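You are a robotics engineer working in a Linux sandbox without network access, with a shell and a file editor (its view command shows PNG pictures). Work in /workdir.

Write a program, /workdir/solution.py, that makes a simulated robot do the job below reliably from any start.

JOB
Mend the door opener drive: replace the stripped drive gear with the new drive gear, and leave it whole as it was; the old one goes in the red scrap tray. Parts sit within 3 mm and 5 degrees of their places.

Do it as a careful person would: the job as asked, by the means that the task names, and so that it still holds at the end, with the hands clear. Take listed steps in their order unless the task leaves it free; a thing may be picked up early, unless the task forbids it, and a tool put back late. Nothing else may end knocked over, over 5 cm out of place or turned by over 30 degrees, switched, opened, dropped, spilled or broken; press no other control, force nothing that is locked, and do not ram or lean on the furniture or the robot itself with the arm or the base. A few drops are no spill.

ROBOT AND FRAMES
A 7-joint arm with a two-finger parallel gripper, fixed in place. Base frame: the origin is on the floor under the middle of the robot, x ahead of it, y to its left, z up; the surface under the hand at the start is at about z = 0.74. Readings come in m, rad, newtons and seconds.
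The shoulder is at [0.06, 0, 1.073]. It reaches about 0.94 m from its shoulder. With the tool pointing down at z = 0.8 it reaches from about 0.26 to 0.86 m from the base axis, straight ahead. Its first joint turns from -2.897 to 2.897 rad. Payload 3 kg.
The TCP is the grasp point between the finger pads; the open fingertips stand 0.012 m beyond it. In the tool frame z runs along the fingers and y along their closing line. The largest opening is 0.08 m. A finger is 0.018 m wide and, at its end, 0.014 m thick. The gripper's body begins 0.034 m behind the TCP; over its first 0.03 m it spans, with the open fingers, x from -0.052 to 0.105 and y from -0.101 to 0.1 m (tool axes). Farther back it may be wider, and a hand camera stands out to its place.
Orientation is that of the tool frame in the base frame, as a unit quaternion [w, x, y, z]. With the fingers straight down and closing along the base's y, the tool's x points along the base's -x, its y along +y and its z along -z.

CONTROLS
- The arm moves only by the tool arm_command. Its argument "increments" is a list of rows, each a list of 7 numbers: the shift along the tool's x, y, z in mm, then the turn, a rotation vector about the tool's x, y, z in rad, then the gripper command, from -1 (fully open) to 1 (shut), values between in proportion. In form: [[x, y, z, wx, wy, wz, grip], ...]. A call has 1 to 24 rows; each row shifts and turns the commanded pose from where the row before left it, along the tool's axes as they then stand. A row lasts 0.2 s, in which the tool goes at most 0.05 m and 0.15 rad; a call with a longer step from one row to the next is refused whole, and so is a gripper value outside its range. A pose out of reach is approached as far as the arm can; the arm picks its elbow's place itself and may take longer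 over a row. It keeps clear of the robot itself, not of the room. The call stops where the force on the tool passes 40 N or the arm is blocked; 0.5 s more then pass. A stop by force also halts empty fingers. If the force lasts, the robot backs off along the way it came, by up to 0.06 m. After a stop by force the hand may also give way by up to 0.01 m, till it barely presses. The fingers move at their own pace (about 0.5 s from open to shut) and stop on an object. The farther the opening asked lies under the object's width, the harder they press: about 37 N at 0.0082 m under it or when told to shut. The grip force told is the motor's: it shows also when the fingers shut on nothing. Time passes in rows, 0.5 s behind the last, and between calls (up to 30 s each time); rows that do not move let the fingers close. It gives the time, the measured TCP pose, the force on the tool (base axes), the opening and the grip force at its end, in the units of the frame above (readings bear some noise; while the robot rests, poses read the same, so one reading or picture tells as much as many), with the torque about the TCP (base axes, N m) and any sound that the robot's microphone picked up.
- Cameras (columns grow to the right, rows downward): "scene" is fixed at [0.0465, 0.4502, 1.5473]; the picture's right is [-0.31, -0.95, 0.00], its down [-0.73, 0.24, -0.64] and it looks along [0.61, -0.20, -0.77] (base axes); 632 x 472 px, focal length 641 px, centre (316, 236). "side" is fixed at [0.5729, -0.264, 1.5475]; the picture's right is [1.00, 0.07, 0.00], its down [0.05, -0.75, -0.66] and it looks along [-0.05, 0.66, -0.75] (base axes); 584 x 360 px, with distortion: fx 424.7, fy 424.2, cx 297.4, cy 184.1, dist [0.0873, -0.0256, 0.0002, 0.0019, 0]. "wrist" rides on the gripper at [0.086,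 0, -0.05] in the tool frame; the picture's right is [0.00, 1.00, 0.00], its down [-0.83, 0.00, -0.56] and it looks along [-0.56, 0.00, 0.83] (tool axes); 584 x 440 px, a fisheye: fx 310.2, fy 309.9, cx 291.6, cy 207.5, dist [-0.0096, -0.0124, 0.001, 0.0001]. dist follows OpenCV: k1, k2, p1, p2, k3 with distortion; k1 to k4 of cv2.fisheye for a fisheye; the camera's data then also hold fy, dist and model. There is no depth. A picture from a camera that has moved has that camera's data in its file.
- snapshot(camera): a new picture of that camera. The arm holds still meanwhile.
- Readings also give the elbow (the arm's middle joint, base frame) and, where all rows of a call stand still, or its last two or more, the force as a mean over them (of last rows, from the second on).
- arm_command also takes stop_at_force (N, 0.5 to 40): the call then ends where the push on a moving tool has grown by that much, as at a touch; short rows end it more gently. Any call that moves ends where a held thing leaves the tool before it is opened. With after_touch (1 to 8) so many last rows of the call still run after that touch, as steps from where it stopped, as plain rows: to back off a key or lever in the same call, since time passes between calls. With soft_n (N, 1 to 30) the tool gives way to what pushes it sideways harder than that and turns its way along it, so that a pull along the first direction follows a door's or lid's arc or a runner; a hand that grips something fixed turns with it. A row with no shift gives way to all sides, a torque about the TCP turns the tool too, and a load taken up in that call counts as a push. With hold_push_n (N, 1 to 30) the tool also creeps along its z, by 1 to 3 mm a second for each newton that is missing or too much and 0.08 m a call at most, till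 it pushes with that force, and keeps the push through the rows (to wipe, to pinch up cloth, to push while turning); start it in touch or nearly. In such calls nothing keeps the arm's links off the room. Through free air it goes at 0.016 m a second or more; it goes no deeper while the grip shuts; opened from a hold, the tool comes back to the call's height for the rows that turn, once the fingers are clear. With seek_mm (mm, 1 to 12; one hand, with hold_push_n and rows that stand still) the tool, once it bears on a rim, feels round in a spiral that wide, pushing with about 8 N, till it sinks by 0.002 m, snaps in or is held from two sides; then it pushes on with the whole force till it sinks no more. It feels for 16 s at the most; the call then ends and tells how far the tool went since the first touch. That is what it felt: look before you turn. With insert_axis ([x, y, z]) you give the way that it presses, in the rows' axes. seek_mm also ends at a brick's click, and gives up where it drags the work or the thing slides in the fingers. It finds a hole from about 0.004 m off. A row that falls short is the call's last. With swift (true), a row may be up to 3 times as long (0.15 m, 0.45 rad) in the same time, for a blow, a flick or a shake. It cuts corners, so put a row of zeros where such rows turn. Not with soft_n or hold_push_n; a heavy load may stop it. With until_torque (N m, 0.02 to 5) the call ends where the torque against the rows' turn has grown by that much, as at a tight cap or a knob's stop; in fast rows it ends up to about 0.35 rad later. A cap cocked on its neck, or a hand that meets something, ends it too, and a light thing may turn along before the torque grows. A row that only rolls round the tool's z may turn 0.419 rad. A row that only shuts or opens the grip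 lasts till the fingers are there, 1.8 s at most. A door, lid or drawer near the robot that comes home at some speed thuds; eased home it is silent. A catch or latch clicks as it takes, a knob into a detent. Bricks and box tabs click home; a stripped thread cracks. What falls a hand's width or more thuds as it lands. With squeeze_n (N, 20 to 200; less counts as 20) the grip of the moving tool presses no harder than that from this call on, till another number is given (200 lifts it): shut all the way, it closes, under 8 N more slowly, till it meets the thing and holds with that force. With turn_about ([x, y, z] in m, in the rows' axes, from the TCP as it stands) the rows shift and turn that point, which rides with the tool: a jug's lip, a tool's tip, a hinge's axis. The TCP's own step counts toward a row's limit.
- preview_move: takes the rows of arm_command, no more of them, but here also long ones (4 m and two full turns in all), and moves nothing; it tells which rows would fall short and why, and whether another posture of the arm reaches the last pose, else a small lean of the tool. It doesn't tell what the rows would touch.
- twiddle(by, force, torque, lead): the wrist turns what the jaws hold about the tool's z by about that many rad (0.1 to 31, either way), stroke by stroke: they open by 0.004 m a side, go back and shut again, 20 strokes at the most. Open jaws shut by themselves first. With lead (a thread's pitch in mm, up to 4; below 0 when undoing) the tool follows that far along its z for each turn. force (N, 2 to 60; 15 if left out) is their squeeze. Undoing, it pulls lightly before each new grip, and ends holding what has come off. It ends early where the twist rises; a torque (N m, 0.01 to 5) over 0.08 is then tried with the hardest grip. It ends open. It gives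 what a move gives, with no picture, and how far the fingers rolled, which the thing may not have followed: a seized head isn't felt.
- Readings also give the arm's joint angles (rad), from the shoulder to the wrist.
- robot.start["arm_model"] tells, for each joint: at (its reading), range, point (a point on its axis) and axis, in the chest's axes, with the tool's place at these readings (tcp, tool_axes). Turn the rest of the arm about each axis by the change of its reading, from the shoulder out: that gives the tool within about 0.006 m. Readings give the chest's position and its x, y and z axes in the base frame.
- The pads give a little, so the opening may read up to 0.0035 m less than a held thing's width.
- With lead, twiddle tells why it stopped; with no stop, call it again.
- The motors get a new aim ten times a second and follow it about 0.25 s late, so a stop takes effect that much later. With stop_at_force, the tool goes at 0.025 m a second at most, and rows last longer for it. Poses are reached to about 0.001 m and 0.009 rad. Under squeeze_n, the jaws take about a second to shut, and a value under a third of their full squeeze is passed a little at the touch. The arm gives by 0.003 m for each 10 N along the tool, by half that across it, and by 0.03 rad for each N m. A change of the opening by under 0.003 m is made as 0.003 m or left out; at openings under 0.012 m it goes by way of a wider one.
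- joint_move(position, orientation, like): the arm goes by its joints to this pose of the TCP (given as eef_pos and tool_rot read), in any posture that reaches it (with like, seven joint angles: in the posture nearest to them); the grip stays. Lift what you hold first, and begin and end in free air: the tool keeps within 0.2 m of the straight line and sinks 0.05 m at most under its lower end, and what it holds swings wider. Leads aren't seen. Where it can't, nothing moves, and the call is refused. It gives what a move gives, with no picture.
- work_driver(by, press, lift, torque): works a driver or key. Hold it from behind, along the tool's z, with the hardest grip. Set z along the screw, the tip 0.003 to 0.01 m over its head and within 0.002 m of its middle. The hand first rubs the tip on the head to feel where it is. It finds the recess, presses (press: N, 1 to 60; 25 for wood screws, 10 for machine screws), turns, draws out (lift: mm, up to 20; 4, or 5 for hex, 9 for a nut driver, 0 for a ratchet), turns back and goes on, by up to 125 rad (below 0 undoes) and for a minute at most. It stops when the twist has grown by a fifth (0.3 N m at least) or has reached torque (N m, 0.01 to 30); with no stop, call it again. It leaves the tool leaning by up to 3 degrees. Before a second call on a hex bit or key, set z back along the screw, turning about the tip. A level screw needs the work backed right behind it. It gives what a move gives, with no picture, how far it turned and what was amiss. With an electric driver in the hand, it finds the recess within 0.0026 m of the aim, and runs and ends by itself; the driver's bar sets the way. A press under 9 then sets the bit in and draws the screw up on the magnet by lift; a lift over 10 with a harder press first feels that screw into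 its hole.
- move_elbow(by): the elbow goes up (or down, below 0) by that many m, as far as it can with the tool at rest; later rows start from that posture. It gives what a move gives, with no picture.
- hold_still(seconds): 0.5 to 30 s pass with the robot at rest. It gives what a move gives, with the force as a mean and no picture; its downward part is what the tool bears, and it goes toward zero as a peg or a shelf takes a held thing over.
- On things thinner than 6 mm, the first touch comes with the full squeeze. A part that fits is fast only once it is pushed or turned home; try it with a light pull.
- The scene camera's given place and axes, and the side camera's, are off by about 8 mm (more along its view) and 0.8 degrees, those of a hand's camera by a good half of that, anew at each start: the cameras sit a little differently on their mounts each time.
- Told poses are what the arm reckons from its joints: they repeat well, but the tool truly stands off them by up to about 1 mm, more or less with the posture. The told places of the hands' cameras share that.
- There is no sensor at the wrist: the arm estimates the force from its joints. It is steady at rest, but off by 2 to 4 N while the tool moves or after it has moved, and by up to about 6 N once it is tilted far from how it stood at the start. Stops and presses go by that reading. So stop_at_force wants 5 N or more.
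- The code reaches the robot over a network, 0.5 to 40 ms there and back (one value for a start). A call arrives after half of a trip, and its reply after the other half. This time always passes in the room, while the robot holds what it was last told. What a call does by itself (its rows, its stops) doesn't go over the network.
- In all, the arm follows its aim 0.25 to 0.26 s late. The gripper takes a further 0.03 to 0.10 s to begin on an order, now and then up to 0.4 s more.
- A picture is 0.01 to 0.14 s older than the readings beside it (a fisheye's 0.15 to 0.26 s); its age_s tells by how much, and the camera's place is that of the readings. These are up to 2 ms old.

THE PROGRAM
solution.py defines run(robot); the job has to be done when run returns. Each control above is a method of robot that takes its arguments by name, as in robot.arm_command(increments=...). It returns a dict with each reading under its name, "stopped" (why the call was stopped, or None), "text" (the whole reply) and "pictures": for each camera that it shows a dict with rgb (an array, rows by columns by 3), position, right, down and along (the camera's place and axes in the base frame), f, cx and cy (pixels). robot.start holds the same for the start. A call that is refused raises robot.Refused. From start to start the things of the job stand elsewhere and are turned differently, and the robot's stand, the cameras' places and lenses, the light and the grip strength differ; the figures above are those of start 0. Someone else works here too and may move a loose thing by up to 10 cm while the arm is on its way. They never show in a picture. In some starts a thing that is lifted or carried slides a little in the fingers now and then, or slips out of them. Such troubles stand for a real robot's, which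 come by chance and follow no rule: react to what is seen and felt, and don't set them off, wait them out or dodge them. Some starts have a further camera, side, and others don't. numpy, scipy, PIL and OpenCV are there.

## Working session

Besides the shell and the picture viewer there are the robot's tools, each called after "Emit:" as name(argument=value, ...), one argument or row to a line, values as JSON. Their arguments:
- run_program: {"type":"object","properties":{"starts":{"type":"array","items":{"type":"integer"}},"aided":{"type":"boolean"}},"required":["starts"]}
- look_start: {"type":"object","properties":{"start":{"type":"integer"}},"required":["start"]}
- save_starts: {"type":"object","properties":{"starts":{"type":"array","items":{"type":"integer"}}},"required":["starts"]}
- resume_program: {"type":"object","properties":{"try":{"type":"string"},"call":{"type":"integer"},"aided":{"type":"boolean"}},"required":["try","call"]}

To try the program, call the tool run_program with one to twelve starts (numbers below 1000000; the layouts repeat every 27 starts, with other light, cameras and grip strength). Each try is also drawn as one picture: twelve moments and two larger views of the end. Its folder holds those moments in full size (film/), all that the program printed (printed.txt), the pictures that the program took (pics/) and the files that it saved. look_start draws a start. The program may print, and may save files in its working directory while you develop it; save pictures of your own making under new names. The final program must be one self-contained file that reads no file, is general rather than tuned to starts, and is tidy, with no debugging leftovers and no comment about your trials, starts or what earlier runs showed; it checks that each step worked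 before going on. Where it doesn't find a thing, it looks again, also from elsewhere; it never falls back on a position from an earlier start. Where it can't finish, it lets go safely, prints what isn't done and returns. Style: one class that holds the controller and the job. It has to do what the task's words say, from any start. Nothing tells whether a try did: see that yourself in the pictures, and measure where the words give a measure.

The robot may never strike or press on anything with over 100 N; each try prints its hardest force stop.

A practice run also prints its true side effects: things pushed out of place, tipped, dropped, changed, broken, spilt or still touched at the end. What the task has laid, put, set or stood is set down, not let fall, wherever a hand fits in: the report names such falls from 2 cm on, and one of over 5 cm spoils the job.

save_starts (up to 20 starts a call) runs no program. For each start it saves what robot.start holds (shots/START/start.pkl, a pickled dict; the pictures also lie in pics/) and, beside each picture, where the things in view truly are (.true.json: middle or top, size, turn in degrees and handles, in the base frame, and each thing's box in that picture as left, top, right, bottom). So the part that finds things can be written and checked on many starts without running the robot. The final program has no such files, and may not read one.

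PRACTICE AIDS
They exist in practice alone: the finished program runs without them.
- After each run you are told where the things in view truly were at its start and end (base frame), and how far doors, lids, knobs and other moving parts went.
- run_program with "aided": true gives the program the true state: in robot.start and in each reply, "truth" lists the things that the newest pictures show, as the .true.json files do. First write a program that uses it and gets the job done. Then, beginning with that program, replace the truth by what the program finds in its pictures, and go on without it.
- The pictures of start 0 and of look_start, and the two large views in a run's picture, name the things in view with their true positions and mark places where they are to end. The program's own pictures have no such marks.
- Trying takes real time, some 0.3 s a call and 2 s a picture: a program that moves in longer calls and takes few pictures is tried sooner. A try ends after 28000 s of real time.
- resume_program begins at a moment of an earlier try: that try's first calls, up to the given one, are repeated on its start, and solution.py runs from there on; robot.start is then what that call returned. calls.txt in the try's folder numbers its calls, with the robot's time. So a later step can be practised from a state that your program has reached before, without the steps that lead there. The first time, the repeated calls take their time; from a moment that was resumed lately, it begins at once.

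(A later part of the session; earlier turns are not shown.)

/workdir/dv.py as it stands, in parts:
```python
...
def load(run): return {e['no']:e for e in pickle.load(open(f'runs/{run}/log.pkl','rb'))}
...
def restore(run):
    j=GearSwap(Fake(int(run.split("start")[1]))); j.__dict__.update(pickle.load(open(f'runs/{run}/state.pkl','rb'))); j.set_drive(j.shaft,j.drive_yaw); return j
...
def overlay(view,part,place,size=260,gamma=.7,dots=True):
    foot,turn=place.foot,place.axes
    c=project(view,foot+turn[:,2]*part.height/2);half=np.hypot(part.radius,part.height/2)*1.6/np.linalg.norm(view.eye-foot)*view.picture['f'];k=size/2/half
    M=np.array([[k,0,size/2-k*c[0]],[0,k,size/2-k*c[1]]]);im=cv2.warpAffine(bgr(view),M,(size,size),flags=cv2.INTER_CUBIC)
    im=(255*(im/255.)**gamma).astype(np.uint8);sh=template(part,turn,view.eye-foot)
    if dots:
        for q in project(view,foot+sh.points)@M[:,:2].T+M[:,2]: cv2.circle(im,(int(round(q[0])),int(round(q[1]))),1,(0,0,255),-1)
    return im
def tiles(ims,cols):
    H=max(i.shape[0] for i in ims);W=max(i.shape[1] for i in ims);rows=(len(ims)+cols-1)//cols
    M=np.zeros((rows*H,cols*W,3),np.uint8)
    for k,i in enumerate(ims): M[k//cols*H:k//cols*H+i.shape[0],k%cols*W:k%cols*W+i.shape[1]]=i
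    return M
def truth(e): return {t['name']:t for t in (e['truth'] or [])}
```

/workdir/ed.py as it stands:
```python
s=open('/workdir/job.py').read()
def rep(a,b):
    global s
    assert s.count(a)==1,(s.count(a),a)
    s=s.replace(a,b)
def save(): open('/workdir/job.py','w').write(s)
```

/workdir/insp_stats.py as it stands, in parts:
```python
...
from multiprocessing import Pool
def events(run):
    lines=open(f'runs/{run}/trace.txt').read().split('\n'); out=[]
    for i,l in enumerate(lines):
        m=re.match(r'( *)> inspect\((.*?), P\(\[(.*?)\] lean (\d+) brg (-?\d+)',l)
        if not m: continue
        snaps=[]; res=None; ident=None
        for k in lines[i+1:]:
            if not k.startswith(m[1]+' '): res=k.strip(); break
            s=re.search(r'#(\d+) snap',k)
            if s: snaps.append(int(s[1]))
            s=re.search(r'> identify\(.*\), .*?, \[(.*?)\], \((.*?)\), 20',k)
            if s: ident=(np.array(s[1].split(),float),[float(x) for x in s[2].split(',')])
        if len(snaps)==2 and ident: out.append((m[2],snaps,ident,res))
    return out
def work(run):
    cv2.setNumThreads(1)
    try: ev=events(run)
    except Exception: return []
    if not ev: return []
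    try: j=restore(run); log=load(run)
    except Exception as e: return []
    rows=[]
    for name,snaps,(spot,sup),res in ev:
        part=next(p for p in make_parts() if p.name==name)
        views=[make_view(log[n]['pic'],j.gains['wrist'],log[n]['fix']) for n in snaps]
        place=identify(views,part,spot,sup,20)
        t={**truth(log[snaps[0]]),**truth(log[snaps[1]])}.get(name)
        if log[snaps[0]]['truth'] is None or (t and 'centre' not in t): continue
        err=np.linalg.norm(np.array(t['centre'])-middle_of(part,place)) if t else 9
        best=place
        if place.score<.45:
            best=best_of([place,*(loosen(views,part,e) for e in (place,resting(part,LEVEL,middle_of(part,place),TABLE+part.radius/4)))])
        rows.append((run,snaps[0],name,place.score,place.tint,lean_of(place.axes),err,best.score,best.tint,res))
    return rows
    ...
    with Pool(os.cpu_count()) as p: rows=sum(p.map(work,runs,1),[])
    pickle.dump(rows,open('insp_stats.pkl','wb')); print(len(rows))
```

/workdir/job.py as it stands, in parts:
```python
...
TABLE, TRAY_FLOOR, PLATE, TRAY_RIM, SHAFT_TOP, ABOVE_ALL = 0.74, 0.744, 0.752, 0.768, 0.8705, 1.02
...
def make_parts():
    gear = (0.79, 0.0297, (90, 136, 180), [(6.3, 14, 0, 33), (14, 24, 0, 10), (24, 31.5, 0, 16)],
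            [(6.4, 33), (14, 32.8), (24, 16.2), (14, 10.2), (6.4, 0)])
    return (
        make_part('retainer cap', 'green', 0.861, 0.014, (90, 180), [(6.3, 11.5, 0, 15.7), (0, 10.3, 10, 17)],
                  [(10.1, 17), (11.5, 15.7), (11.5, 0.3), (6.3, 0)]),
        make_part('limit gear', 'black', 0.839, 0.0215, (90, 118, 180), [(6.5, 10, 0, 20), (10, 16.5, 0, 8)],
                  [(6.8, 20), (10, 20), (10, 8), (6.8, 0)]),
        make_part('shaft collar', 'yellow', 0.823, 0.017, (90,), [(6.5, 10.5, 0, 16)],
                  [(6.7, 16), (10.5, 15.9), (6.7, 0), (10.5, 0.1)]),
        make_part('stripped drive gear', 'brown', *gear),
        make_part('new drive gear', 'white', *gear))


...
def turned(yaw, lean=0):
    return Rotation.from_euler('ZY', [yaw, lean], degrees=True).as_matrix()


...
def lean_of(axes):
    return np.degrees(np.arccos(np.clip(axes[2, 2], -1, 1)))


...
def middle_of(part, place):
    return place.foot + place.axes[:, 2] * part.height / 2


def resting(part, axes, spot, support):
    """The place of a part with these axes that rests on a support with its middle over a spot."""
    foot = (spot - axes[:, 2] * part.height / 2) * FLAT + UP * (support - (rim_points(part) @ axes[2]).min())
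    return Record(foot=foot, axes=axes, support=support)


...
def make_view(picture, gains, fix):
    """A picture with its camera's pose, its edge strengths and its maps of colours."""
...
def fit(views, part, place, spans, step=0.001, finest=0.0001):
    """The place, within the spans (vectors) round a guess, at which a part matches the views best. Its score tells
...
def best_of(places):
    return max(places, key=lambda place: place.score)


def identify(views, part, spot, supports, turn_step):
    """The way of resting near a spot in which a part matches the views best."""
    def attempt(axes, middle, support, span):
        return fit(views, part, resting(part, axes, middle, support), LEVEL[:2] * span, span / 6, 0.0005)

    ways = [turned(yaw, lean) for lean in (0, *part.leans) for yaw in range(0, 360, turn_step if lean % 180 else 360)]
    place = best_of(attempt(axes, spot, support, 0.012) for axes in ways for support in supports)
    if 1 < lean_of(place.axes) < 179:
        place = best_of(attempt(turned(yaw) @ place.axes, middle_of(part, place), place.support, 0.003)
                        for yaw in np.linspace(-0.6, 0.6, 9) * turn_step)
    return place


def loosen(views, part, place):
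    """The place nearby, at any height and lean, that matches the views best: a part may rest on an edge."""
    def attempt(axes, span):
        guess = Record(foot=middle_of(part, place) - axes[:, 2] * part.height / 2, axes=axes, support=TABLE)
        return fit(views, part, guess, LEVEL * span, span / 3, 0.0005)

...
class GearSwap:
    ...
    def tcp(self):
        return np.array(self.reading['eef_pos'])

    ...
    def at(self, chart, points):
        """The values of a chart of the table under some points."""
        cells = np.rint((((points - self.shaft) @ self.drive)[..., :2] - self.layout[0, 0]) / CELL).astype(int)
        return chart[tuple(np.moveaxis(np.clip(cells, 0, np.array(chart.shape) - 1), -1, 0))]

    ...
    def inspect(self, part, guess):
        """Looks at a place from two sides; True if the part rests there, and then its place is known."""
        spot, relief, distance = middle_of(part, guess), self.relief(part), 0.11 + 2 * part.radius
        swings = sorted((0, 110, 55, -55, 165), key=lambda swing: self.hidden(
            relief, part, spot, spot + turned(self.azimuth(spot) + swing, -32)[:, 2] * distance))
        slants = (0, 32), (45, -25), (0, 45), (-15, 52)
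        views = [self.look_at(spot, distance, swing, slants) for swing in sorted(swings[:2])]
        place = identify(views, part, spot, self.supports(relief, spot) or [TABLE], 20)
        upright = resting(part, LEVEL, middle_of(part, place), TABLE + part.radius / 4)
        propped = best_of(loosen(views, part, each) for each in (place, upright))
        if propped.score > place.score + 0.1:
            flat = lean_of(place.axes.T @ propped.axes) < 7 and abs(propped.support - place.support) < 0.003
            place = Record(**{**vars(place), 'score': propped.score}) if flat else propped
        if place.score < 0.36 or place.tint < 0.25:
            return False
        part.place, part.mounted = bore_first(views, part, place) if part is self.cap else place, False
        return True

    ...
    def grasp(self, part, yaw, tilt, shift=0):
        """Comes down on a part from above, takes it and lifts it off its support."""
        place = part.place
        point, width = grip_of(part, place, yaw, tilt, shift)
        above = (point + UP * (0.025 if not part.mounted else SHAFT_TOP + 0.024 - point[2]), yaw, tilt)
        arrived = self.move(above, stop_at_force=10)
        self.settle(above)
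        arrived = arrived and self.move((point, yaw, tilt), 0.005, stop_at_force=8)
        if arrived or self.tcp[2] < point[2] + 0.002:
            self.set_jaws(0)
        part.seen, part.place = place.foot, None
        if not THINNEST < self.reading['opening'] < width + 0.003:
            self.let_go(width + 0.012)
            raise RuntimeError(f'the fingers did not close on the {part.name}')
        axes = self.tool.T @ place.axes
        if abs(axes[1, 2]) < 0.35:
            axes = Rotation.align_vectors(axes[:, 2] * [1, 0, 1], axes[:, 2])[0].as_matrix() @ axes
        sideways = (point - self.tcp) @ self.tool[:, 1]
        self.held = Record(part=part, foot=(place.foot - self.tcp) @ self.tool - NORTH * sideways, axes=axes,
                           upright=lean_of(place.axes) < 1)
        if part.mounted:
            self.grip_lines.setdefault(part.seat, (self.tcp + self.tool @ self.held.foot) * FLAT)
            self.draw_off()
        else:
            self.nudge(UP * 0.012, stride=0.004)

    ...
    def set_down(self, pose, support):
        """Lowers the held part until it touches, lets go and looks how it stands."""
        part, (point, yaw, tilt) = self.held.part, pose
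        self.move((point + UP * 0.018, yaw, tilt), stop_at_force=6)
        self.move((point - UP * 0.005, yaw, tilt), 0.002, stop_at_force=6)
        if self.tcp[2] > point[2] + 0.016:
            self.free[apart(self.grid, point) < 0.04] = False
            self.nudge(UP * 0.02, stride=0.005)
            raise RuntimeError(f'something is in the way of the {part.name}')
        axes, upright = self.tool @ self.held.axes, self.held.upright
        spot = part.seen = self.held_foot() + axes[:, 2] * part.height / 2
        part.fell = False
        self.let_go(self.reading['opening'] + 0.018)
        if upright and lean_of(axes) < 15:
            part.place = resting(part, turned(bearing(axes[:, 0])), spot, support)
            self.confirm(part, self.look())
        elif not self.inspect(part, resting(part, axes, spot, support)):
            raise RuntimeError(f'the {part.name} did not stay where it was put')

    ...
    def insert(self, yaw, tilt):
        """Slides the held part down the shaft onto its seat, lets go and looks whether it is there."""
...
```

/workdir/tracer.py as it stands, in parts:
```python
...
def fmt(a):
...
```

```bash
cd /workdir; python - <<'E'
import pickle
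rows=pickle.load(open('insp_stats.pkl','rb'))
print('TRUE (err<12mm) with low score or lean>100')
for r in sorted(rows,key=lambda r:(r[2],r[7])):
    if r[6]<.012 and (r[7]<.5): print(f'{r[0]} #{r[1]} {r[2][:8]} sc{r[3]:.2f} t{r[4]:.2f} L{r[5]:.0f} e{r[6]*1000:.0f} best{r[7]:.2f} t{r[8]:.2f} {r[9][-5:]}')
print('FALSE with best>.25')
for r in sorted(rows,key=lambda r:(r[2],r[7])):
    if r[6]>=.012 and r[7]>.25: print(f'{r[0]} #{r[1]} {r[2][:8]} sc{r[3]:.2f} t{r[4]:.2f} L{r[5]:.0f} e{r[6]*1000:.0f} best{r[7]:.2f} t{r[8]:.2f} {r[9][-5:]}')
import collections
print(collections.Counter((r[2],r[6]<.012) for r in rows))
print('gears lean>80 true')
for r in rows:
    if 'drive' in r[2] and r[6]<.012 and r[5]>80: print(f'{r[0]} #{r[1]} {r[2][:8]} sc{r[3]:.2f} t{r[4]:.2f} L{r[5]:.0f} e{r[6]*1000:.0f} best{r[7]:.2f} t{r[8]:.2f} {r[9][-5:]}')
E
```

```text
TRUE (err<12mm) with low score or lean>100
035_start203 #137 limit ge sc0.27 t0.29 L180 e2 best0.28 t0.30 3.7s]
035_start203 #215 limit ge sc0.28 t0.31 L180 e2 best0.29 t0.31 3.4s]
035_start203 #184 limit ge sc0.28 t0.32 L180 e2 best0.29 t0.32 3.5s]
035_start203 #131 limit ge sc0.28 t0.32 L180 e2 best0.29 t0.31 3.7s]
035_start203 #195 limit ge sc0.29 t0.34 L180 e2 best0.29 t0.34 3.2s]
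035_start203 #205 limit ge sc0.31 t0.35 L180 e1 best0.31 t0.35 3.5s]
035_start203 #57 limit ge sc0.45 t0.85 L118 e2 best0.45 t0.85 3.6s]
028_start44 #58 limit ge sc0.46 t0.99 L0 e1 best0.46 t0.99 2.5s]
036_start217 #127 new driv sc0.35 t0.81 L0 e1 best0.35 t0.81 4.3s]
036_start217 #137 new driv sc0.35 t0.80 L0 e1 best0.36 t0.81 3.9s]
036_start217 #149 new driv sc0.37 t0.81 L0 e1 best0.37 t0.81 3.6s]
028_start57 #277 new driv sc0.24 t0.92 L136 e6 best0.47 t0.93 2.5s]
028_start57 #214 new driv sc0.25 t0.93 L136 e7 best0.48 t0.92 3.2s]
030_start57 #5 new driv sc0.25 t0.92 L136 e6 best0.49 t0.93 4.1s]
028_start57 #184 new driv sc0.25 t0.93 L136 e5 best0.49 t0.93 2.4s]
028_start57 #283 new driv sc0.25 t0.91 L136 e4 best0.50 t0.92 3.1s]
028_start57 #100 stripped sc0.39 t0.86 L90 e1 best0.40 t0.85 2.4s]
035_start207 #85 stripped sc0.42 t0.79 L0 e1 best0.42 t0.79 4.1s]
035_start207 #104 stripped sc0.42 t0.77 L0 e1 best0.43 t0.78 4.1s]
026_start47 #88 stripped sc0.42 t0.88 L0 e1 best0.46 t0.89 2.6s]
028_start57 #125 stripped sc0.44 t0.85 L0 e1 best0.46 t0.84 2.5s]
028_start43 #105 stripped sc0.47 t0.69 L0 e1 best0.47 t0.69 2.6s]
FALSE with best>.25
035_start203 #147 limit ge sc0.21 t0.97 L118 e504 best0.26 t0.94 3.5s]
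035_start203 #225 limit ge sc0.24 t0.94 L90 e475 best0.27 t0.94 3.6s]
035_start203 #221 limit ge sc0.23 t0.94 L90 e510 best0.27 t0.89 3.6s]
035_start203 #209 limit ge sc0.04 t0.06 L118 e28 best0.27 t0.40 3.6s]
035_start203 #161 limit ge sc0.18 t0.85 L90 e476 best0.28 t0.83 3.6s]
035_start203 #141 limit ge sc0.17 t0.29 L0 e221 best0.29 t0.31 3.8s]
035_start203 #151 limit ge sc0.18 t0.87 L90 e475 best0.32 t0.83 3.6s]
028_start57 #266 new driv sc0.20 t0.88 L136 e141 best0.25 t0.98 2.4s]
028_start55 #210 new driv sc0.25 t0.96 L136 e1713 best0.25 t0.95 2.3s]
032_start57 #35 new driv sc0.20 t0.79 L136 e73 best0.25 t0.87 4.1s]
032_start57 #103 new driv sc0.22 t0.73 L136 e68 best0.26 t0.82 3.7s]
032_start57 #49 new driv sc0.22 t0.82 L90 e78 best0.26 t0.85 4.5s]
028_start55 #235 new driv sc0.19 t0.94 L90 e1528 best0.26 t0.98 2.4s]
028_start55 #193 new driv sc0.14 t0.87 L180 e1845 best0.26 t0.97 2.4s]
032_start57 #29 new driv sc0.24 t0.83 L136 e74 best0.27 t0.84 3.8s]
032_start57 #132 new driv sc0.13 t0.70 L136 e186 best0.27 t0.70 4.2s]
028_start55 #182 new driv sc0.27 t0.95 L136 e1714 best0.28 t0.95 2.8s]
032_start57 #114 new driv sc0.24 t0.79 L136 e76 best0.28 t0.87 4.2s]
028_start46 #75 shaft co sc0.00 t0.00 L90 e1142 best0.25 t0.00 2.7s]
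025_start47 #136 shaft co sc0.20 t0.00 L0 e404 best0.26 t0.00 2.2s]
028_start46 #85 shaft co sc0.07 t0.37 L90 e1185 best0.27 t0.47 2.3s]
028_start46 #111 shaft co sc0.32 t0.50 L90 e1180 best0.34 t0.49 2.3s]
028_start46 #136 shaft co sc0.37 t0.19 L90 e1528 best0.41 t0.20 2.7s]
025_start47 #131 shaft co sc-0.14 t0.00 L90 e36 best0.41 t0.72 2.2s]
028_start46 #117 shaft co sc0.36 t0.19 L90 e1538 best0.45 t0.19 2.8s]
025_start47 #577 shaft co sc0.44 t0.00 L0 e363 best0.45 t0.00 2.1s]
025_start47 #543 shaft co sc0.42 t0.00 L0 e443 best0.47 t0.00 2.1s]
028_start56 #153 stripped sc0.13 t0.41 L180 e809 best0.27 t0.44 2.6s]
028_start56 #219 stripped sc0.09 t0.30 L90 e820 best0.27 t0.42 2.7s]
028_start56 #96 stripped sc0.31 t0.83 L136 e12 best0.56 t0.80 2.3s]
028_start56 #167 stripped sc0.32 t0.83 L136 e12 best0.56 t0.80 2.7s]
028_start56 #191 stripped sc0.24 t0.77 L136 e19 best0.56 t0.81 2.4s]
028_start56 #90 stripped sc0.33 t0.86 L136 e12 best0.65 t0.83 2.5s]
029_start56 #10 stripped sc0.33 t0.85 L136 e12 best0.66 t0.83 3.6s]
Counter({('new drive gear', np.True_): 116, ('new drive gear', np.False_): 116, ('shaft collar', np.True_): 54, ('retainer cap', np.True_): 44, ('shaft collar', np.False_): 26, ('stripped drive gear', np.False_): 25, ('stripped drive gear', np.True_): 21, ('limit gear', np.False_): 20, ('limit gear', np.True_): 18})
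gears lean>80 true
028_start56 #111 stripped sc0.30 t0.81 L136 e12 best0.55 t0.80 2.5s]
028_start56 #161 stripped sc0.33 t0.88 L136 e12 best0.67 t0.86 2.6s]
028_start56 #173 stripped sc0.30 t0.81 L136 e12 best0.56 t0.79 2.5s]
028_start56 #179 stripped sc0.32 t0.84 L136 e11 best0.58 t0.80 2.4s]
028_start57 #100 stripped sc0.39 t0.86 L90 e1 best0.40 t0.85 2.4s]
028_start57 #184 new driv sc0.25 t0.93 L136 e5 best0.49 t0.93 2.4s]
028_start57 #194 new driv sc0.25 t0.87 L136 e4 best0.51 t0.92 2.2s]
028_start57 #204 new driv sc0.25 t0.93 L136 e5 best0.50 t0.93 2.4s]
028_start57 #214 new driv sc0.25 t0.93 L136 e7 best0.48 t0.92 3.2s]
028_start57 #255 new driv sc0.24 t0.83 L136 e6 best0.50 t0.93 2.5s]
028_start57 #277 new driv sc0.24 t0.92 L136 e6 best0.47 t0.93 2.5s]
028_start57 #283 new driv sc0.25 t0.91 L136 e4 best0.50 t0.92 3.1s]
030_start57 #5 new driv sc0.25 t0.92 L136 e6 best0.49 t0.93 4.1s]
```

```bash
cd /workdir; cat > s1016b.py <<'E'
from dv import *
import json
j=restore('042_start1016')
def V(n):
    p=json.load(open(f'runs/040_start1016/pics/{n:03d}_wrist.json')); p['rgb']=np.ascontiguousarray(cv2.imread(f'runs/040_start1016/pics/{n:03d}_wrist.png')[:,:,::-1])
    return make_view(p,j.gains['wrist'],j.fix)
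part=j.old; base=part.circles.copy(); spot=np.array([.449,.314,.761])
W={n:V(n) for n in (131,133,135,143,145,147,156,158)}
for extra in (0,1,2):
    part.circles=np.vstack([base]+[base[-1:]]*extra); print('extra',extra)
    for pair in ((133,135),(145,147)):
        views=[W[n] for n in pair]
        place=identify(views,part,spot,[TABLE],20); print(' ident',fmt(place),round(place.tint,2),'| loose',fmt(loosen(views,part,place)),[round(float(fit([v],part,place,LEVEL[:2]*.008).score),2) for v in views])
    print(' far',[fmt(identify([W[n]],part,spot,[TABLE],45))[-38:] for n in (131,143,156,158)])
E
python s1016b.py
```

```text
extra 0
 ident P([0.4363 0.32   0.7735] lean 136 brg -37 sup 0.740 sc 0.34) 0.91 | loose P([0.4407 0.3221 0.7737] lean 142 brg -46 sup 0.740 sc 0.35) [0.32, 0.36]
 ident P([0.4406 0.3223 0.7735] lean 136 brg -43 sup 0.740 sc 0.33) 0.88 | loose P([0.4411 0.3223 0.7735] lean 140 brg -47 sup 0.740 sc 0.35) [0.31, 0.37]
 far ['5] lean 136 brg 104 sup 0.740 sc 0.37)', '5] lean 136 brg -52 sup 0.740 sc 0.34)', '5] lean 136 brg 173 sup 0.740 sc 0.29)', '15] lean 90 brg -45 sup 0.740 sc 0.28)']
extra 1
 ident P([0.4408 0.3225 0.7735] lean 136 brg -46 sup 0.740 sc 0.36) 0.89 | loose P([0.4411 0.3225 0.7733] lean 140 brg -50 sup 0.740 sc 0.39) [0.36, 0.38]
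 ident P([0.4406 0.3221 0.7735] lean 136 brg -43 sup 0.740 sc 0.36) 0.88 | loose P([0.4412 0.3223 0.7734] lean 140 brg -47 sup 0.740 sc 0.38) [0.35, 0.38]
 far ['5] lean 136 brg -52 sup 0.740 sc 0.37)', '5] lean 136 brg -52 sup 0.740 sc 0.38)', '5] lean 136 brg 173 sup 0.740 sc 0.29)', '5] lean 136 brg -52 sup 0.740 sc 0.31)']
extra 2
 ident P([0.4409 0.3224 0.7735] lean 136 brg -46 sup 0.740 sc 0.40) 0.89 | loose P([0.4411 0.3227 0.7733] lean 140 brg -50 sup 0.740 sc 0.43) [0.4, 0.4]
 ident P([0.441  0.3225 0.7735] lean 136 brg -46 sup 0.740 sc 0.39) 0.87 | loose P([0.4413 0.3228 0.7732] lean 140 brg -50 sup 0.740 sc 0.41) [0.38, 0.41]
 far ['5] lean 136 brg -52 sup 0.740 sc 0.40)', '5] lean 136 brg -52 sup 0.740 sc 0.42)', '5] lean 136 brg 166 sup 0.740 sc 0.29)', '5] lean 136 brg -52 sup 0.740 sc 0.33)']
```

```bash
cd /workdir; python - <<'E'
from ed import *
rep("""            [(6.4, 33), (14, 32.8), (24, 16.2), (14, 10.2), (6.4, 0)])""",
"""            [(6.4, 33), (14, 32.8), (24, 16.2), (14, 10.2), *[(6.4, 0)] * 2])  # the underside's one edge counts twice""")
rep('''        """Looks at a place from two sides; True if the part rests there, and then its place is known."""
''','''        """Looks at a place from two sides; True if the part rests there, and then its place is known.
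        Where the table was bare nothing can be mistaken for it, so a weaker match of its colour is enough."""
''')
rep("""        if place.score < 0.36 or place.tint < 0.25:
""","""        plain = place.tint > 0.7 and self.at(self.free, middle_of(part, place))
        if place.score < (0.27 if plain else 0.36) or place.tint < 0.25:
""")
save()
E
awk 'length>120' job.py
python - <<'E'
s=open('/workdir/insp_stats.py').read()
s=s.replace("best.score,best.tint,res))","best.score,best.tint,res,bool(j.at(j.free,middle_of(part,place))),bool(j.at(j.free,middle_of(part,best)))))")
s=s.replace("        part=next(","        if (run,snaps[0]) not in KEEP: continue\n        part=next(")
s=s.replace("def events(run):","KEEP={r[:2] for r in pickle.load(open('insp_stats.pkl','rb')) if (r[6]>=.012 and r[7]>.19) or (r[6]<.012 and 'drive' in r[2] and (r[7]<.7 or r[5]>1))}\ndef events(run):")
s=s.replace("    if not ev: return []","    if not ev or run not in {k[0] for k in KEEP}: return []")
s=s.replace("pickle.dump(rows,open('insp_stats.pkl','wb'))","pickle.dump(rows,open('insp_stats2.pkl','wb'))")
open('/workdir/insp_stats2.py','w').write(s)
E
time OMP_NUM_THREADS=1 OPENBLAS_NUM_THREADS=1 python insp_stats2.py
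python - <<'E'
import pickle
rows=pickle.load(open('/workdir/insp_stats2.pkl','rb')); old={r[:2]:r for r in pickle.load(open('/workdir/insp_stats.pkl','rb'))}
f=lambda r:print(f'{r[0]} #{r[1]} {r[2][:8]} sc{r[3]:.2f} ({old[r[:2]][3]:.2f}) t{r[4]:.2f} L{r[5]:.0f} ({old[r[:2]][5]:.0f}) e{r[6]*1000:.0f} best{r[7]:.2f} ({old[r[:2]][7]:.2f}) t{r[8]:.2f} free {r[10]:d}{r[11]:d}')
print('TRUE')
for r in sorted(rows,key=lambda r:(r[2],r[7])):
    if r[6]<.012 and (r[7]<.5 or round(r[5])!=round(old[r[:2]][5])): f(r)
print('FALSE')
for r in sorted(rows,key=lambda r:(r[2],r[7])):
    if r[6]>=.012 and (r[7]>.28 or (r[10] or r[11]) and max(r[4],r[8])>.5): f(r)
E
```

```text
227
TRUE
036_start217 #127 new driv sc0.35 (0.35) t0.81 L0 (0) e1 best0.35 (0.35) t0.81 free 11
036_start217 #137 new driv sc0.35 (0.35) t0.80 L0 (0) e1 best0.36 (0.36) t0.81 free 11
036_start217 #149 new driv sc0.37 (0.37) t0.81 L0 (0) e1 best0.37 (0.37) t0.81 free 11
028_start57 #277 new driv sc0.23 (0.24) t0.92 L136 (136) e5 best0.47 (0.47) t0.93 free 11
028_start57 #214 new driv sc0.25 (0.25) t0.93 L136 (136) e7 best0.49 (0.48) t0.92 free 11
028_start57 #184 new driv sc0.24 (0.25) t0.92 L136 (136) e5 best0.49 (0.49) t0.93 free 11
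030_start57 #5 new driv sc0.25 (0.25) t0.93 L136 (136) e6 best0.49 (0.49) t0.93 free 11
028_start57 #283 new driv sc0.25 (0.25) t0.94 L136 (136) e7 best0.50 (0.50) t0.92 free 11
028_start57 #204 new driv sc0.25 (0.25) t0.93 L136 (136) e7 best0.50 (0.50) t0.93 free 11
028_start57 #100 stripped sc0.39 (0.39) t0.87 L90 (90) e1 best0.41 (0.40) t0.86 free 11
035_start207 #85 stripped sc0.42 (0.42) t0.79 L0 (0) e1 best0.42 (0.42) t0.79 free 11
035_start207 #104 stripped sc0.42 (0.42) t0.77 L0 (0) e1 best0.43 (0.43) t0.78 free 11
026_start47 #88 stripped sc0.42 (0.42) t0.88 L0 (0) e1 best0.46 (0.46) t0.89 free 11
028_start57 #125 stripped sc0.44 (0.44) t0.85 L0 (0) e1 best0.46 (0.46) t0.84 free 11
028_start43 #105 stripped sc0.47 (0.47) t0.69 L0 (0) e1 best0.47 (0.47) t0.69 free 11
FALSE
035_start203 #161 limit ge sc0.18 (0.18) t0.85 L90 (90) e476 best0.28 (0.28) t0.83 free 00
035_start203 #141 limit ge sc0.17 (0.17) t0.29 L0 (0) e221 best0.29 (0.29) t0.31 free 01
035_start203 #151 limit ge sc0.18 (0.18) t0.87 L90 (90) e475 best0.32 (0.32) t0.83 free 00
028_start55 #210 new driv sc0.25 (0.25) t0.96 L136 (136) e1713 best0.27 (0.25) t1.00 free 01
028_start55 #235 new driv sc0.20 (0.19) t0.90 L90 (90) e1528 best0.29 (0.26) t0.95 free 00
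028_start55 #193 new driv sc0.15 (0.14) t0.87 L180 (180) e1845 best0.29 (0.26) t0.97 free 00
028_start46 #111 shaft co sc0.32 (0.32) t0.50 L90 (90) e1180 best0.34 (0.34) t0.49 free 00
028_start46 #136 shaft co sc0.37 (0.37) t0.19 L90 (90) e1528 best0.41 (0.41) t0.20 free 00
025_start47 #131 shaft co sc-0.14 (-0.14) t0.00 L90 (90) e36 best0.41 (0.41) t0.72 free 11
028_start46 #117 shaft co sc0.36 (0.36) t0.19 L90 (90) e1538 best0.45 (0.45) t0.19 free 00
025_start47 #577 shaft co sc0.44 (0.44) t0.00 L0 (0) e363 best0.45 (0.45) t0.00 free 11
025_start47 #543 shaft co sc0.42 (0.42) t0.00 L0 (0) e443 best0.47 (0.47) t0.00 free 11
028_start56 #213 stripped sc0.15 (0.16) t0.40 L90 (90) e466 best0.22 (0.21) t0.52 free 11
028_start56 #111 stripped sc0.29 (0.30) t0.81 L136 (136) e12 best0.55 (0.55) t0.80 free 11
028_start56 #96 stripped sc0.32 (0.31) t0.83 L136 (136) e14 best0.55 (0.56) t0.80 free 11
028_start56 #167 stripped sc0.32 (0.32) t0.82 L136 (136) e14 best0.56 (0.56) t0.80 free 11
028_start56 #173 stripped sc0.29 (0.30) t0.81 L136 (136) e12 best0.56 (0.56) t0.79 free 11
028_start56 #191 stripped sc0.24 (0.24) t0.77 L136 (136) e19 best0.57 (0.56) t0.82 free 11
028_start56 #179 stripped sc0.30 (0.32) t0.83 L136 (136) e13 best0.58 (0.58) t0.80 free 11
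028_start56 #90 stripped sc0.33 (0.33) t0.84 L136 (136) e14 best0.64 (0.65) t0.83 free 11
029_start56 #10 stripped sc0.34 (0.33) t0.84 L136 (136) e14 best0.65 (0.66) t0.83 free 11
028_start56 #161 stripped sc0.33 (0.33) t0.85 L136 (136) e14 best0.66 (0.67) t0.85 free 11
real	5m15.854s
user	9m24.103s
sys	0m3.946s
```

```bash
cd /workdir; cat > solution.py <<'E'
import sys; sys.path.insert(0,'/workdir')
import numpy as np, tracer, job
def hook(j):
    for part,xy in ((j.new,(.295,.553)),(j.collar,(.326,.637)),(j.limit,(.439,.591)),(j.cap,(.382,.603))):
        part.place=job.resting(part,j.drive,np.array([*xy,0]),job.TABLE); part.mounted=False
    j.old.place=None; j.old.fell=True; j.old.seen=j.tcp; j.snapped=False
    j.run()
def run(robot): tracer.run(robot,hook,state='042_start1016')
E
```

```text
(no output)
```

Emit:
resume_program(
  try="040_start1016",
  call=103,
  aided=true,
)

```text
start 1016: the program ran to its end; ended at 335 s after 55 calls; force stops 1, the hardest at 51 N; side effects: og worn is still touched; picture: runs/043_start1016/film.png
truly, at the start (base frame, m): new drive gear middle [0.295, 0.553, 0.756], turned -148.0 degrees; shaft collar middle [0.46, 0.431, 0.831], turned -45.0 degrees; limit gear middle [0.46, 0.431, 0.849], turned -45.0 degrees; retainer cap middle [0.46, 0.431, 0.869], turned -45.0 degrees; stripped drive gear middle [0.46, 0.431, 0.806], turned -135.0 degrees; red scrap tray top [0.598, 0.199, 0.744], turned -68.0 degrees; scrap tray middle [0.598, 0.199, 0.754], turned -68.0 degrees
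truly, at the end (base frame, m): new drive gear middle [0.295, 0.553, 0.756], turned -148.0 degrees; shaft collar middle [0.326, 0.637, 0.748], turned -46.0 degrees; limit gear middle [0.439, 0.591, 0.75], turned -45.0 degrees; retainer cap middle [0.382, 0.603, 0.748], turned -46.0 degrees; stripped drive gear middle [0.005, 0.738, 0.791], turned 16.0 degrees; red scrap tray top [0.598, 0.199, 0.744], turned -68.0 degrees; gear grease can middle [0.368, 1.004, 0.77], turned -37.0 degrees
Stopped: the stripped drive gear cannot be brought to its pl
The hand could not be withdrawn: there is no room to put the
```

```bash
cd /workdir; cut -c1-210 runs/043_start1016/trace.txt | head -190
```

```text
> persist(remove, retainer cap)
  > take_stock(False)
    > find(stripped drive gear)
      #1 t=213 arm 1r  -> [0.502, 0.2359, 0.8546] F[1.5, -0.2, 1.7] o0.0444  
      > look_at([0.502  0.2359 0.74  ], 0.34, 0)
        > travel(([0.5061 0.2381 0.9984], 28.08, 20))
          #2 t=216 arm 11r  -> [0.5058, 0.2382, 0.9983] F[0.1, 0.8, 2.8] o0.0444  
        #3 snap
      < look_at = view3
      > sightings(view3, stripped drive gear)
        > identify((view3), stripped drive gear, [ 0.8484 -0.1246  0.7565], (0.74), 45)
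        < identify = P([ 0.8421 -0.1364  0.7735] lean 136 brg 90 sup 0.740 sc 0.27)
        > identify((view3), stripped drive gear, [0.4439 0.3195 0.7565], (0.74), 45)
        < identify = P([0.4476 0.3075 0.7735] lean 136 brg 97 sup 0.740 sc 0.37)
        > identify((view3), stripped drive gear, [0.3223 0.6165 0.7565], (0.74), 45)
        < identify = P([0.3184 0.6067 0.7735] lean 136 brg -7 sup 0.740 sc 0.31)
        > identify((view3), stripped drive gear, [0.2827 0.5033 0.7565], (0.74), 45)
        < identify = P([0.2974 0.505  0.7735] lean 136 brg -97 sup 0.740 sc 0.21)
        > identify((view3), stripped drive gear, [0.4241 0.5599 0.7565], (0.74), 45)
        < identify = P([0.4248 0.5717 0.7715] lean 90 brg -45 sup 0.740 sc 0.21)
      < sightings = (P([ 0.8421 -0.1364  0.7735] lean 136 brg 90 sup 0.740 sc 0.27), P([0.4476 0.3075 0.7735] lean 136 brg 97 sup 0.740 sc 0.37), P([0.3184 0.6067 0.7735] lean 136 brg -7 sup 0.740 sc 0.31), P([
      > inspect(stripped drive gear, P([0.4476 0.3075 0.7735] lean 136 brg 97 sup 0.740 sc 0.37))
        > look_at([0.4462 0.3188 0.7616], 0.173, 0, ((0, 32), (45, -25), (0, 45), (-15, 52)))
          > travel(([0.4418 0.3152 0.8583], 39.54, 0))
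            #4 t=220 arm 11r  -> [0.4419, 0.3146, 0.8587] F[-4.4, 1.1, 0.4] o0.0444  
          #5 snap
        < look_at = view5
        > look_at([0.4462 0.3188 0.7616], 0.173, 110, ((0, 32), (45, -25), (0, 45), (-15, 52)))
          > travel(([0.4511 0.316  0.8583], 149.5, 0))
            #6 t=225 arm 21r  -> [0.4512, 0.3166, 0.8584] F[-1.2, 0.6, 0.2] o0.0444  
          #7 snap
        < look_at = view7
        > identify((view5, view7), stripped drive gear, [0.4462 0.3188 0.7616], (0.74), 20)
        < identify = P([0.4365 0.3203 0.7735] lean 136 brg -34 sup 0.740 sc 0.33)
        > loosen((view5, view7), stripped drive gear, P([0.4365 0.3203 0.7735] lean 136 brg -34 sup 0.740 sc 0.33))
        < loosen = P([0.4411 0.3225 0.7733] lean 141 brg -48 sup 0.740 sc 0.35) [1.0s]
        > loosen((view5, view7), stripped drive gear, P([0.446  0.3138 0.7479] lean 0 brg 0 sup 0.748 sc -9.00))
        < loosen = P([0.439  0.322  0.7349] lean 20 brg -30 sup 0.740 sc 0.22) [1.4s]
      < inspect = True [3.9s]
    < find = True [5.5s]
  > remove(retainer cap)
  < remove = True
> persist(remove, limit gear)
  > take_stock(False)
  > remove(limit gear)
  < remove = True
> persist(remove, shaft collar)
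  > take_stock(False)
  > remove(shaft collar)
  < remove = True
> persist(scrap, stripped drive gear)
  > take_stock(False)
  > scrap(stripped drive gear)
    > find_tray()
      > look_at([0.5958 0.1988 0.74  ], 0.34, 0)
        > travel(([0.6002 0.2004 0.9984], 20.35, 20))
          #8 t=234 arm 24r  -> [0.6006, 0.2002, 0.9982] F[-0.3, 0.4, 2.0] o0.0444  
        #9 snap
      < look_at = view9
      > tray_in(view9, arr)
      < tray_in = tray([0.595  0.1982 0.768 ] 112 0.90)
    > pick_up(stripped drive gear, <lambda>)
      > choose_grip(stripped drive gear, ((0, -34, 0), (1, -34, 20), (1, -34, -20), (2, -34, 40), (1.5, -34, -30), (2.5, -34, 50)))
      > make_room(stripped drive gear)
        > choose_grip(stripped drive gear, ((0, -34, 0), (0.5, -34, 20), (0.5, -34, -20), (1, -34, 40), (0.75, -34, -30), (1.25, -34, 50)), 0)
        < choose_grip = (56, 0, 0.07243)
        > approach(stripped drive gear, 56, 0, 0.07243)
          > travel(([0.4411 0.3171 0.8207], 56, 0))
            #10 t=238 arm 14r  -> [0.442, 0.3181, 0.8209] F[-3.4, -2.1, 2.1] o0.0724  
          #11 snap
          > still_there(stripped drive gear, view11)
            fit P([0.4347 0.3143 0.7735] lean 136 brg -34 sup 0.740 sc 0.31)
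          < still_there = True
        > grasp(stripped drive gear, 56, 0, 0)
          #12 t=240 arm 4r {'stop_at_force': 10} -> [0.4389, 0.3109, 0.7959] F[-0.4, -0.6, 0.3] o0.0724  
          #13 t=241 arm 2r  -> [0.4392, 0.311, 0.7952] F[-0.3, -0.7, 0.5] o0.0724  
          #14 t=243 arm 6r {'stop_at_force': 8} -> [0.4395, 0.3112, 0.7708] F[0.6, 0.7, 0.6] o0.0724  
          #15 t=244 arm 1r  -> [0.4414, 0.3144, 0.7812] F[-1.0, 3.2, 21.9] o0.0322  
          #16 t=246 arm 5r  -> [0.4396, 0.3119, 0.7866] F[-1.1, -0.6, 10.5] o0.0274  
        > park()
          > put_down(<lambda>)
            > travel(([0.2185 0.6648 0.8213], 171.3, -0.1957), ())
              #17 t=248 arm 24r  -> [0.4392, 0.3114, 0.8095] F[0.3, 1.1, 0.3] o0.0157 stopped in row 3: the held thing left the tool; the commanded pose is now the measured one 
            ! travel: RuntimeError('the arm was stopped on its way')
          ! put_down: RuntimeError('the arm was stopped on its way')
        ! park: RuntimeError('the arm was stopped on its way')
      ! make_room: RuntimeError('the arm was stopped on its way')
    ! pick_up: RuntimeError('the arm was stopped on its way')
  ! scrap: RuntimeError('the arm was stopped on its way')
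  PRINT Trying again: the arm was stopped on its way.
  > park()
    > put_down(<lambda>)
      > travel(([0.2184 0.6648 0.8213], 171.3, 0.006528), ())
        #18 t=254 arm 24r  -> [0.2672, 0.586, 0.8532] F[0.7, -0.3, -1.2] o0.0157  
        #19 t=256 arm 11r  -> [0.2177, 0.6644, 0.82] F[0.1, -0.3, 1.3] o0.0157  
      > set_down(([0.2184 0.6648 0.7813], 171.3, 0.006528), 0.74)
        #20 t=258 arm 4r {'stop_at_force': 6} -> [0.2186, 0.665, 0.8] F[-0.8, -0.3, -0.1] o0.0157  
        #21 t=259 arm 13r {'stop_at_force': 6} -> [0.219, 0.6656, 0.7985] F[-0.3, 0.2, 0.7] o0.0157 stopped in row 4: the force on the tool changed by as much as was asked; the commanded pose now lies on the ro
        #22 t=261 arm 6r  -> [0.2192, 0.6645, 0.8187] F[0.1, 0.4, 2.2] o0.0157  
      ! set_down: RuntimeError('something is in the way of the stripped drive gear')
    ! put_down: RuntimeError('something is in the way of the stripped drive gear')
  ! park: RuntimeError('something is in the way of the stripped drive gear')
  PRINT Trying again: something is in the way of the stripped drive gear.
  > park()
    > put_down(<lambda>)
      > travel(([0.3084 0.7106 0.8213], 165.5, 0.008371), ())
        #23 t=265 arm 15r  -> [0.3082, 0.7107, 0.8212] F[-1.7, 0.3, -0.8] o0.0157  
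      > set_down(([0.3084 0.7106 0.7813], 165.5, 0.008371), 0.74)
        #24 t=266 arm 4r {'stop_at_force': 6} -> [0.3082, 0.7108, 0.7993] F[-0.5, 1.9, 0.6] o0.0157  
        #25 t=268 arm 13r {'stop_at_force': 6} -> [0.3083, 0.7111, 0.7984] F[0.9, 1.5, 1.5] o0.0157 stopped in row 4: the force on the tool changed by as much as was asked; the commanded pose now lies on the ro
        #26 t=270 arm 6r  -> [0.3082, 0.7108, 0.8187] F[-0.7, 1.6, 2.4] o0.0157  
      ! set_down: RuntimeError('something is in the way of the stripped drive gear')
    ! put_down: RuntimeError('something is in the way of the stripped drive gear')
  ! park: RuntimeError('something is in the way of the stripped drive gear')
  PRINT Trying again: something is in the way of the stripped drive gear.
  > park()
    > put_down(<lambda>)
      > travel(([0.3984 0.6661 0.8213], 157.8, -0.2272), ())
        #27 t=274 arm 15r  -> [0.3984, 0.6663, 0.821] F[2.3, -0.8, -0.6] o0.0157  
      > set_down(([0.3984 0.6661 0.7813], 157.8, -0.2272), 0.74)
        #28 t=275 arm 4r {'stop_at_force': 6} -> [0.3983, 0.6657, 0.7995] F[1.5, -0.5, 0.0] o0.0157  
        #29 t=276 arm 13r {'stop_at_force': 6} -> [0.3988, 0.6656, 0.7985] F[0.6, -0.4, 2.1] o0.0157 stopped in row 4: the force on the tool changed by as much as was asked; the commanded pose now lies on the r
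        #30 t=278 arm 6r  -> [0.3985, 0.6661, 0.8184] F[-1.5, -0.8, 0.9] o0.0157  
      ! set_down: RuntimeError('something is in the way of the stripped drive gear')
    ! put_down: RuntimeError('something is in the way of the stripped drive gear')
  ! park: RuntimeError('something is in the way of the stripped drive gear')
  PRINT Trying again: something is in the way of the stripped drive gear.
  > park()
    > put_down(<lambda>)
      > travel(([0.2965 0.4512 0.8214], 157, -0.2489), ())
        #31 t=284 arm 23r  -> [0.2978, 0.451, 0.8209] F[1.5, -0.5, 0.8] o0.0157  
      > set_down(([0.2965 0.4512 0.7814], 157, -0.2489), 0.74)
        #32 t=285 arm 4r {'stop_at_force': 6} -> [0.2965, 0.4515, 0.7991] F[-0.1, -0.3, 0.2] o0.0157  
        #33 t=287 arm 13r {'stop_at_force': 6} -> [0.2966, 0.4514, 0.7984] F[0.3, -0.5, 1.0] o0.0157 stopped in row 3: the force on the tool changed by as much as was asked; the commanded pose now lies on the r
        #34 t=288 arm 6r  -> [0.2965, 0.4507, 0.8181] F[-0.3, -2.3, 0.4] o0.0157  
      ! set_down: RuntimeError('something is in the way of the stripped drive gear')
    ! put_down: RuntimeError('something is in the way of the stripped drive gear')
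  ! park: RuntimeError('something is in the way of the stripped drive gear')
  PRINT Trying again: something is in the way of the stripped drive gear.
  > park()
    > put_down(<lambda>)
      > travel(([0.196  0.5517 0.8214], 170.8, -0.6071), ())
        #35 t=293 arm 17r  -> [0.1967, 0.552, 0.821] F[-0.1, -0.2, -0.3] o0.0157  
      > set_down(([0.196  0.5517 0.7814], 170.8, -0.6071), 0.74)
        #36 t=294 arm 4r {'stop_at_force': 6} -> [0.1958, 0.5521, 0.799] F[1.2, -0.4, -0.5] o0.0157  
        #37 t=296 arm 13r {'stop_at_force': 6} -> [0.196, 0.5524, 0.7984] F[2.0, 0.1, 0.4] o0.0157 stopped in row 4: the force on the tool changed by as much as was asked; the commanded pose now lies on the row
        #38 t=297 arm 6r  -> [0.1957, 0.5518, 0.8186] F[0.1, -0.8, -0.2] o0.0157  
      ! set_down: RuntimeError('something is in the way of the stripped drive gear')
    ! put_down: RuntimeError('something is in the way of the stripped drive gear')
  ! park: RuntimeError('something is in the way of the stripped drive gear')
  PRINT Trying again: something is in the way of the stripped drive gear.
  > park()
    > put_down(<lambda>)
      > travel(([0.1176 0.7207 0.8214], 180.2, -0.3701), ())
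        #39 t=302 arm 20r  -> [0.1169, 0.7209, 0.8203] F[-0.5, -0.2, 0.3] o0.0157  
      > set_down(([0.1176 0.7207 0.7814], 180.2, -0.3701), 0.74)
        #40 t=304 arm 4r {'stop_at_force': 6} -> [0.1184, 0.7203, 0.7986] F[0.1, 1.4, 3.4] o0.0157  
        #41 t=305 arm 13r {'stop_at_force': 6} -> [0.1185, 0.7207, 0.7985] F[-0.8, 1.2, 4.1] o0.0157 stopped in row 4: the force on the tool changed by as much as was asked; the commanded pose now lies on the r
        #42 t=307 arm 6r  -> [0.1182, 0.7208, 0.8178] F[0.4, 0.0, -0.3] o0.0157  
      ! set_down: RuntimeError('something is in the way of the stripped drive gear')
    ! put_down: RuntimeError('something is in the way of the stripped drive gear')
  ! park: RuntimeError('something is in the way of the stripped drive gear')
  PRINT Trying again: something is in the way of the stripped drive gear.
  > park()
    > put_down(<lambda>)
      > travel(([0.2075 0.7664 0.8214], 173.9, -0.458), ())
        #43 t=311 arm 15r  -> [0.2074, 0.7666, 0.8218] F[-0.6, -0.4, 1.1] o0.0157  
      > set_down(([0.2075 0.7664 0.7814], 173.9, -0.458), 0.74)
        #44 t=312 arm 4r {'stop_at_force': 6} -> [0.2071, 0.7663, 0.7995] F[-0.5, -0.2, -1.4] o0.0157  
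        #45 t=314 arm 13r {'stop_at_force': 6} -> [0.2076, 0.7668, 0.7986] F[-0.7, -0.8, 1.0] o0.0157 stopped in row 4: the force on the tool changed by as much as was asked; the commanded pose now lies on the 
        #46 t=316 arm 6r  -> [0.208, 0.7661, 0.8187] F[1.0, 0.6, 1.0] o0.0157  
      ! set_down: RuntimeError('something is in the way of the stripped drive gear')
    ! put_down: RuntimeError('something is in the way of the stripped drive gear')
  ! park: RuntimeError('something is in the way of the stripped drive gear')
  PRINT Trying again: something is in the way of the stripped drive gear.
  > park()
    > put_down(<lambda>)
      > travel(([0.1176 0.6076 0.8214], 179.3, -0.566), ())
        #47 t=321 arm 20r  -> [0.1173, 0.6076, 0.8192] F[0.6, -0.2, -0.5] o0.0157  
      > set_down(([0.1176 0.6076 0.7814], 179.3, -0.566), 0.74)
        #48 t=322 arm 3r {'stop_at_force': 6} -> [0.1174, 0.6074, 0.7999] F[0.7, 1.8, 1.5] o0.0157  
        #49 t=323 arm 13r {'stop_at_force': 6} -> [0.1176, 0.6079, 0.7984] F[1.2, 1.5, 2.5] o0.0157 stopped in row 3: the force on the tool changed by as much as was asked; the commanded pose now lies on the ro
        #50 t=325 arm 6r  -> [0.1174, 0.6079, 0.8178] F[-1.2, 1.4, -1.4] o0.0157  
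      ! set_down: RuntimeError('something is in the way of the stripped drive gear')
    ! put_down: RuntimeError('something is in the way of the stripped drive gear')
  ! park: RuntimeError('something is in the way of the stripped drive gear')
  PRINT Trying again: something is in the way of the stripped drive gear.
  > park()
    > put_down(<lambda>)
      > travel(([0.0167 0.7316 0.8214], 188.1, -0.3438), ())
```

View /workdir/runs/043_start1016/film.png

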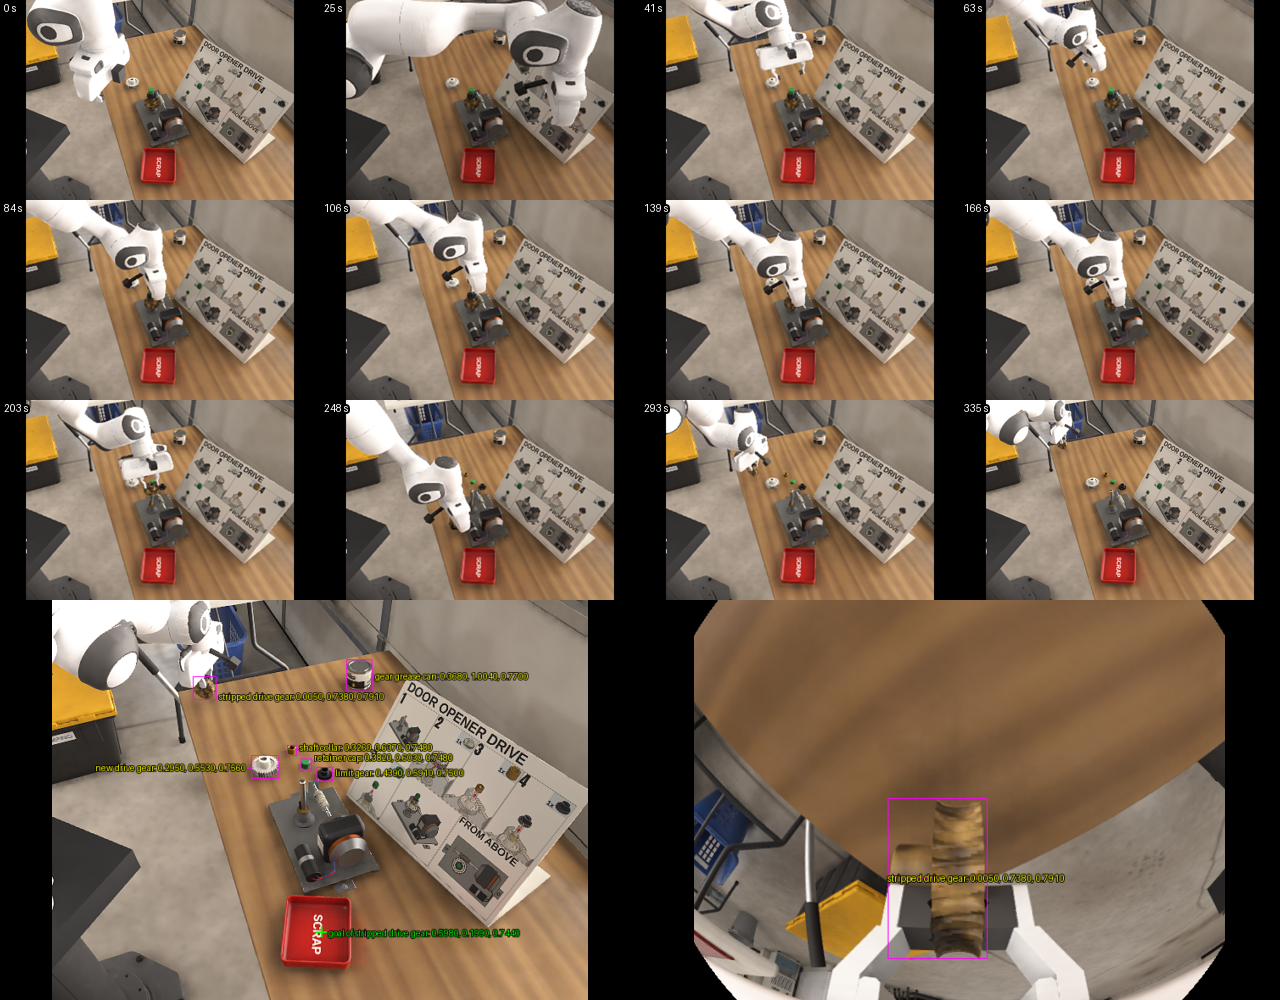

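```bash
cd /workdir; python - <<'E'
from ed import *
rep("""        place = best_of(attempt(turned(yaw) @ place.axes, middle_of(part, place), place.support, 0.003)
""","""        place = best_of(attempt(turned(yaw) @ place.axes, middle_of(part, place), place.support, part.radius / 4)
""")
rep("""                           upright=lean_of(place.axes) < 1)""","""                           upright=lean_of(place.axes) < 1, early=0)""")
rep('''        """Lowers the held part until it touches, lets go and looks how it stands."""
''','''        """Lowers the held part until it touches, lets go and looks how it stands. An early touch is an obstacle,
        unless it came just as early at another spot: then the part hangs lower in the fingers than was thought."""
''')
rep("""        if self.tcp[2] > point[2] + 0.016:
""","""        before, self.held.early = self.held.early, self.tcp[2] - point[2]
        if self.held.early > 0.016 and abs(self.held.early - before) > 0.004:
""")
save()
E
awk 'length>120' job.py
cat > s1016c.py <<'E'
from dv import *
j=restore('043_start1016'); log=load('043_start1016')
W={n:make_view(log[n]['pic'],j.gains['wrist'],j.fix) for n in (3,5,7,11)}
print(truth(log[5])['stripped drive gear'])
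part=make_parts()[3]; base=part.circles[:-1].copy(); ims=[]
for extra in (1,2,3):
    part.circles=np.vstack([base]+[base[-1:]]*extra); print('extra',extra)
    place=identify([W[5],W[7]],part,np.array([0.4462,0.3188,0.7616]),[TABLE],20); print(' ident',fmt(place),middle_of(part,place))
    q=fit([W[11]],part,place,LEVEL[:2]*.008); print(' there',fmt(q))
    ims+=[overlay(W[5],part,place,300),overlay(W[7],part,place,300),overlay(W[11],part,place,300),overlay(W[11],part,q,300)]
cv2.imwrite('m1016.png',tiles(ims,4))
E
python s1016c.py
```

```text
{'name': 'stripped drive gear', 'centre': [0.449, 0.314, 0.761], 'size': [0.063, 0.063, 0.033], 'yaw': -48.0, 'tilt': 137, 'foot_top_z': [0.728, 0.795]}
extra 1
 ident P([0.4406 0.3222 0.7735] lean 136 brg -43 sup 0.740 sc 0.36) [0.449  0.3144 0.7616]
 there P([0.4402 0.3227 0.7735] lean 136 brg -43 sup 0.740 sc 0.33)
extra 2
 ident P([0.4408 0.3224 0.7735] lean 136 brg -43 sup 0.740 sc 0.39) [0.4492 0.3146 0.7616]
 there P([0.4404 0.3228 0.7735] lean 136 brg -43 sup 0.740 sc 0.37)
extra 3
 ident P([0.4412 0.3226 0.7735] lean 136 brg -46 sup 0.740 sc 0.43) [0.4491 0.3143 0.7616]
 there P([0.4406 0.3228 0.7735] lean 136 brg -46 sup 0.740 sc 0.43)
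```

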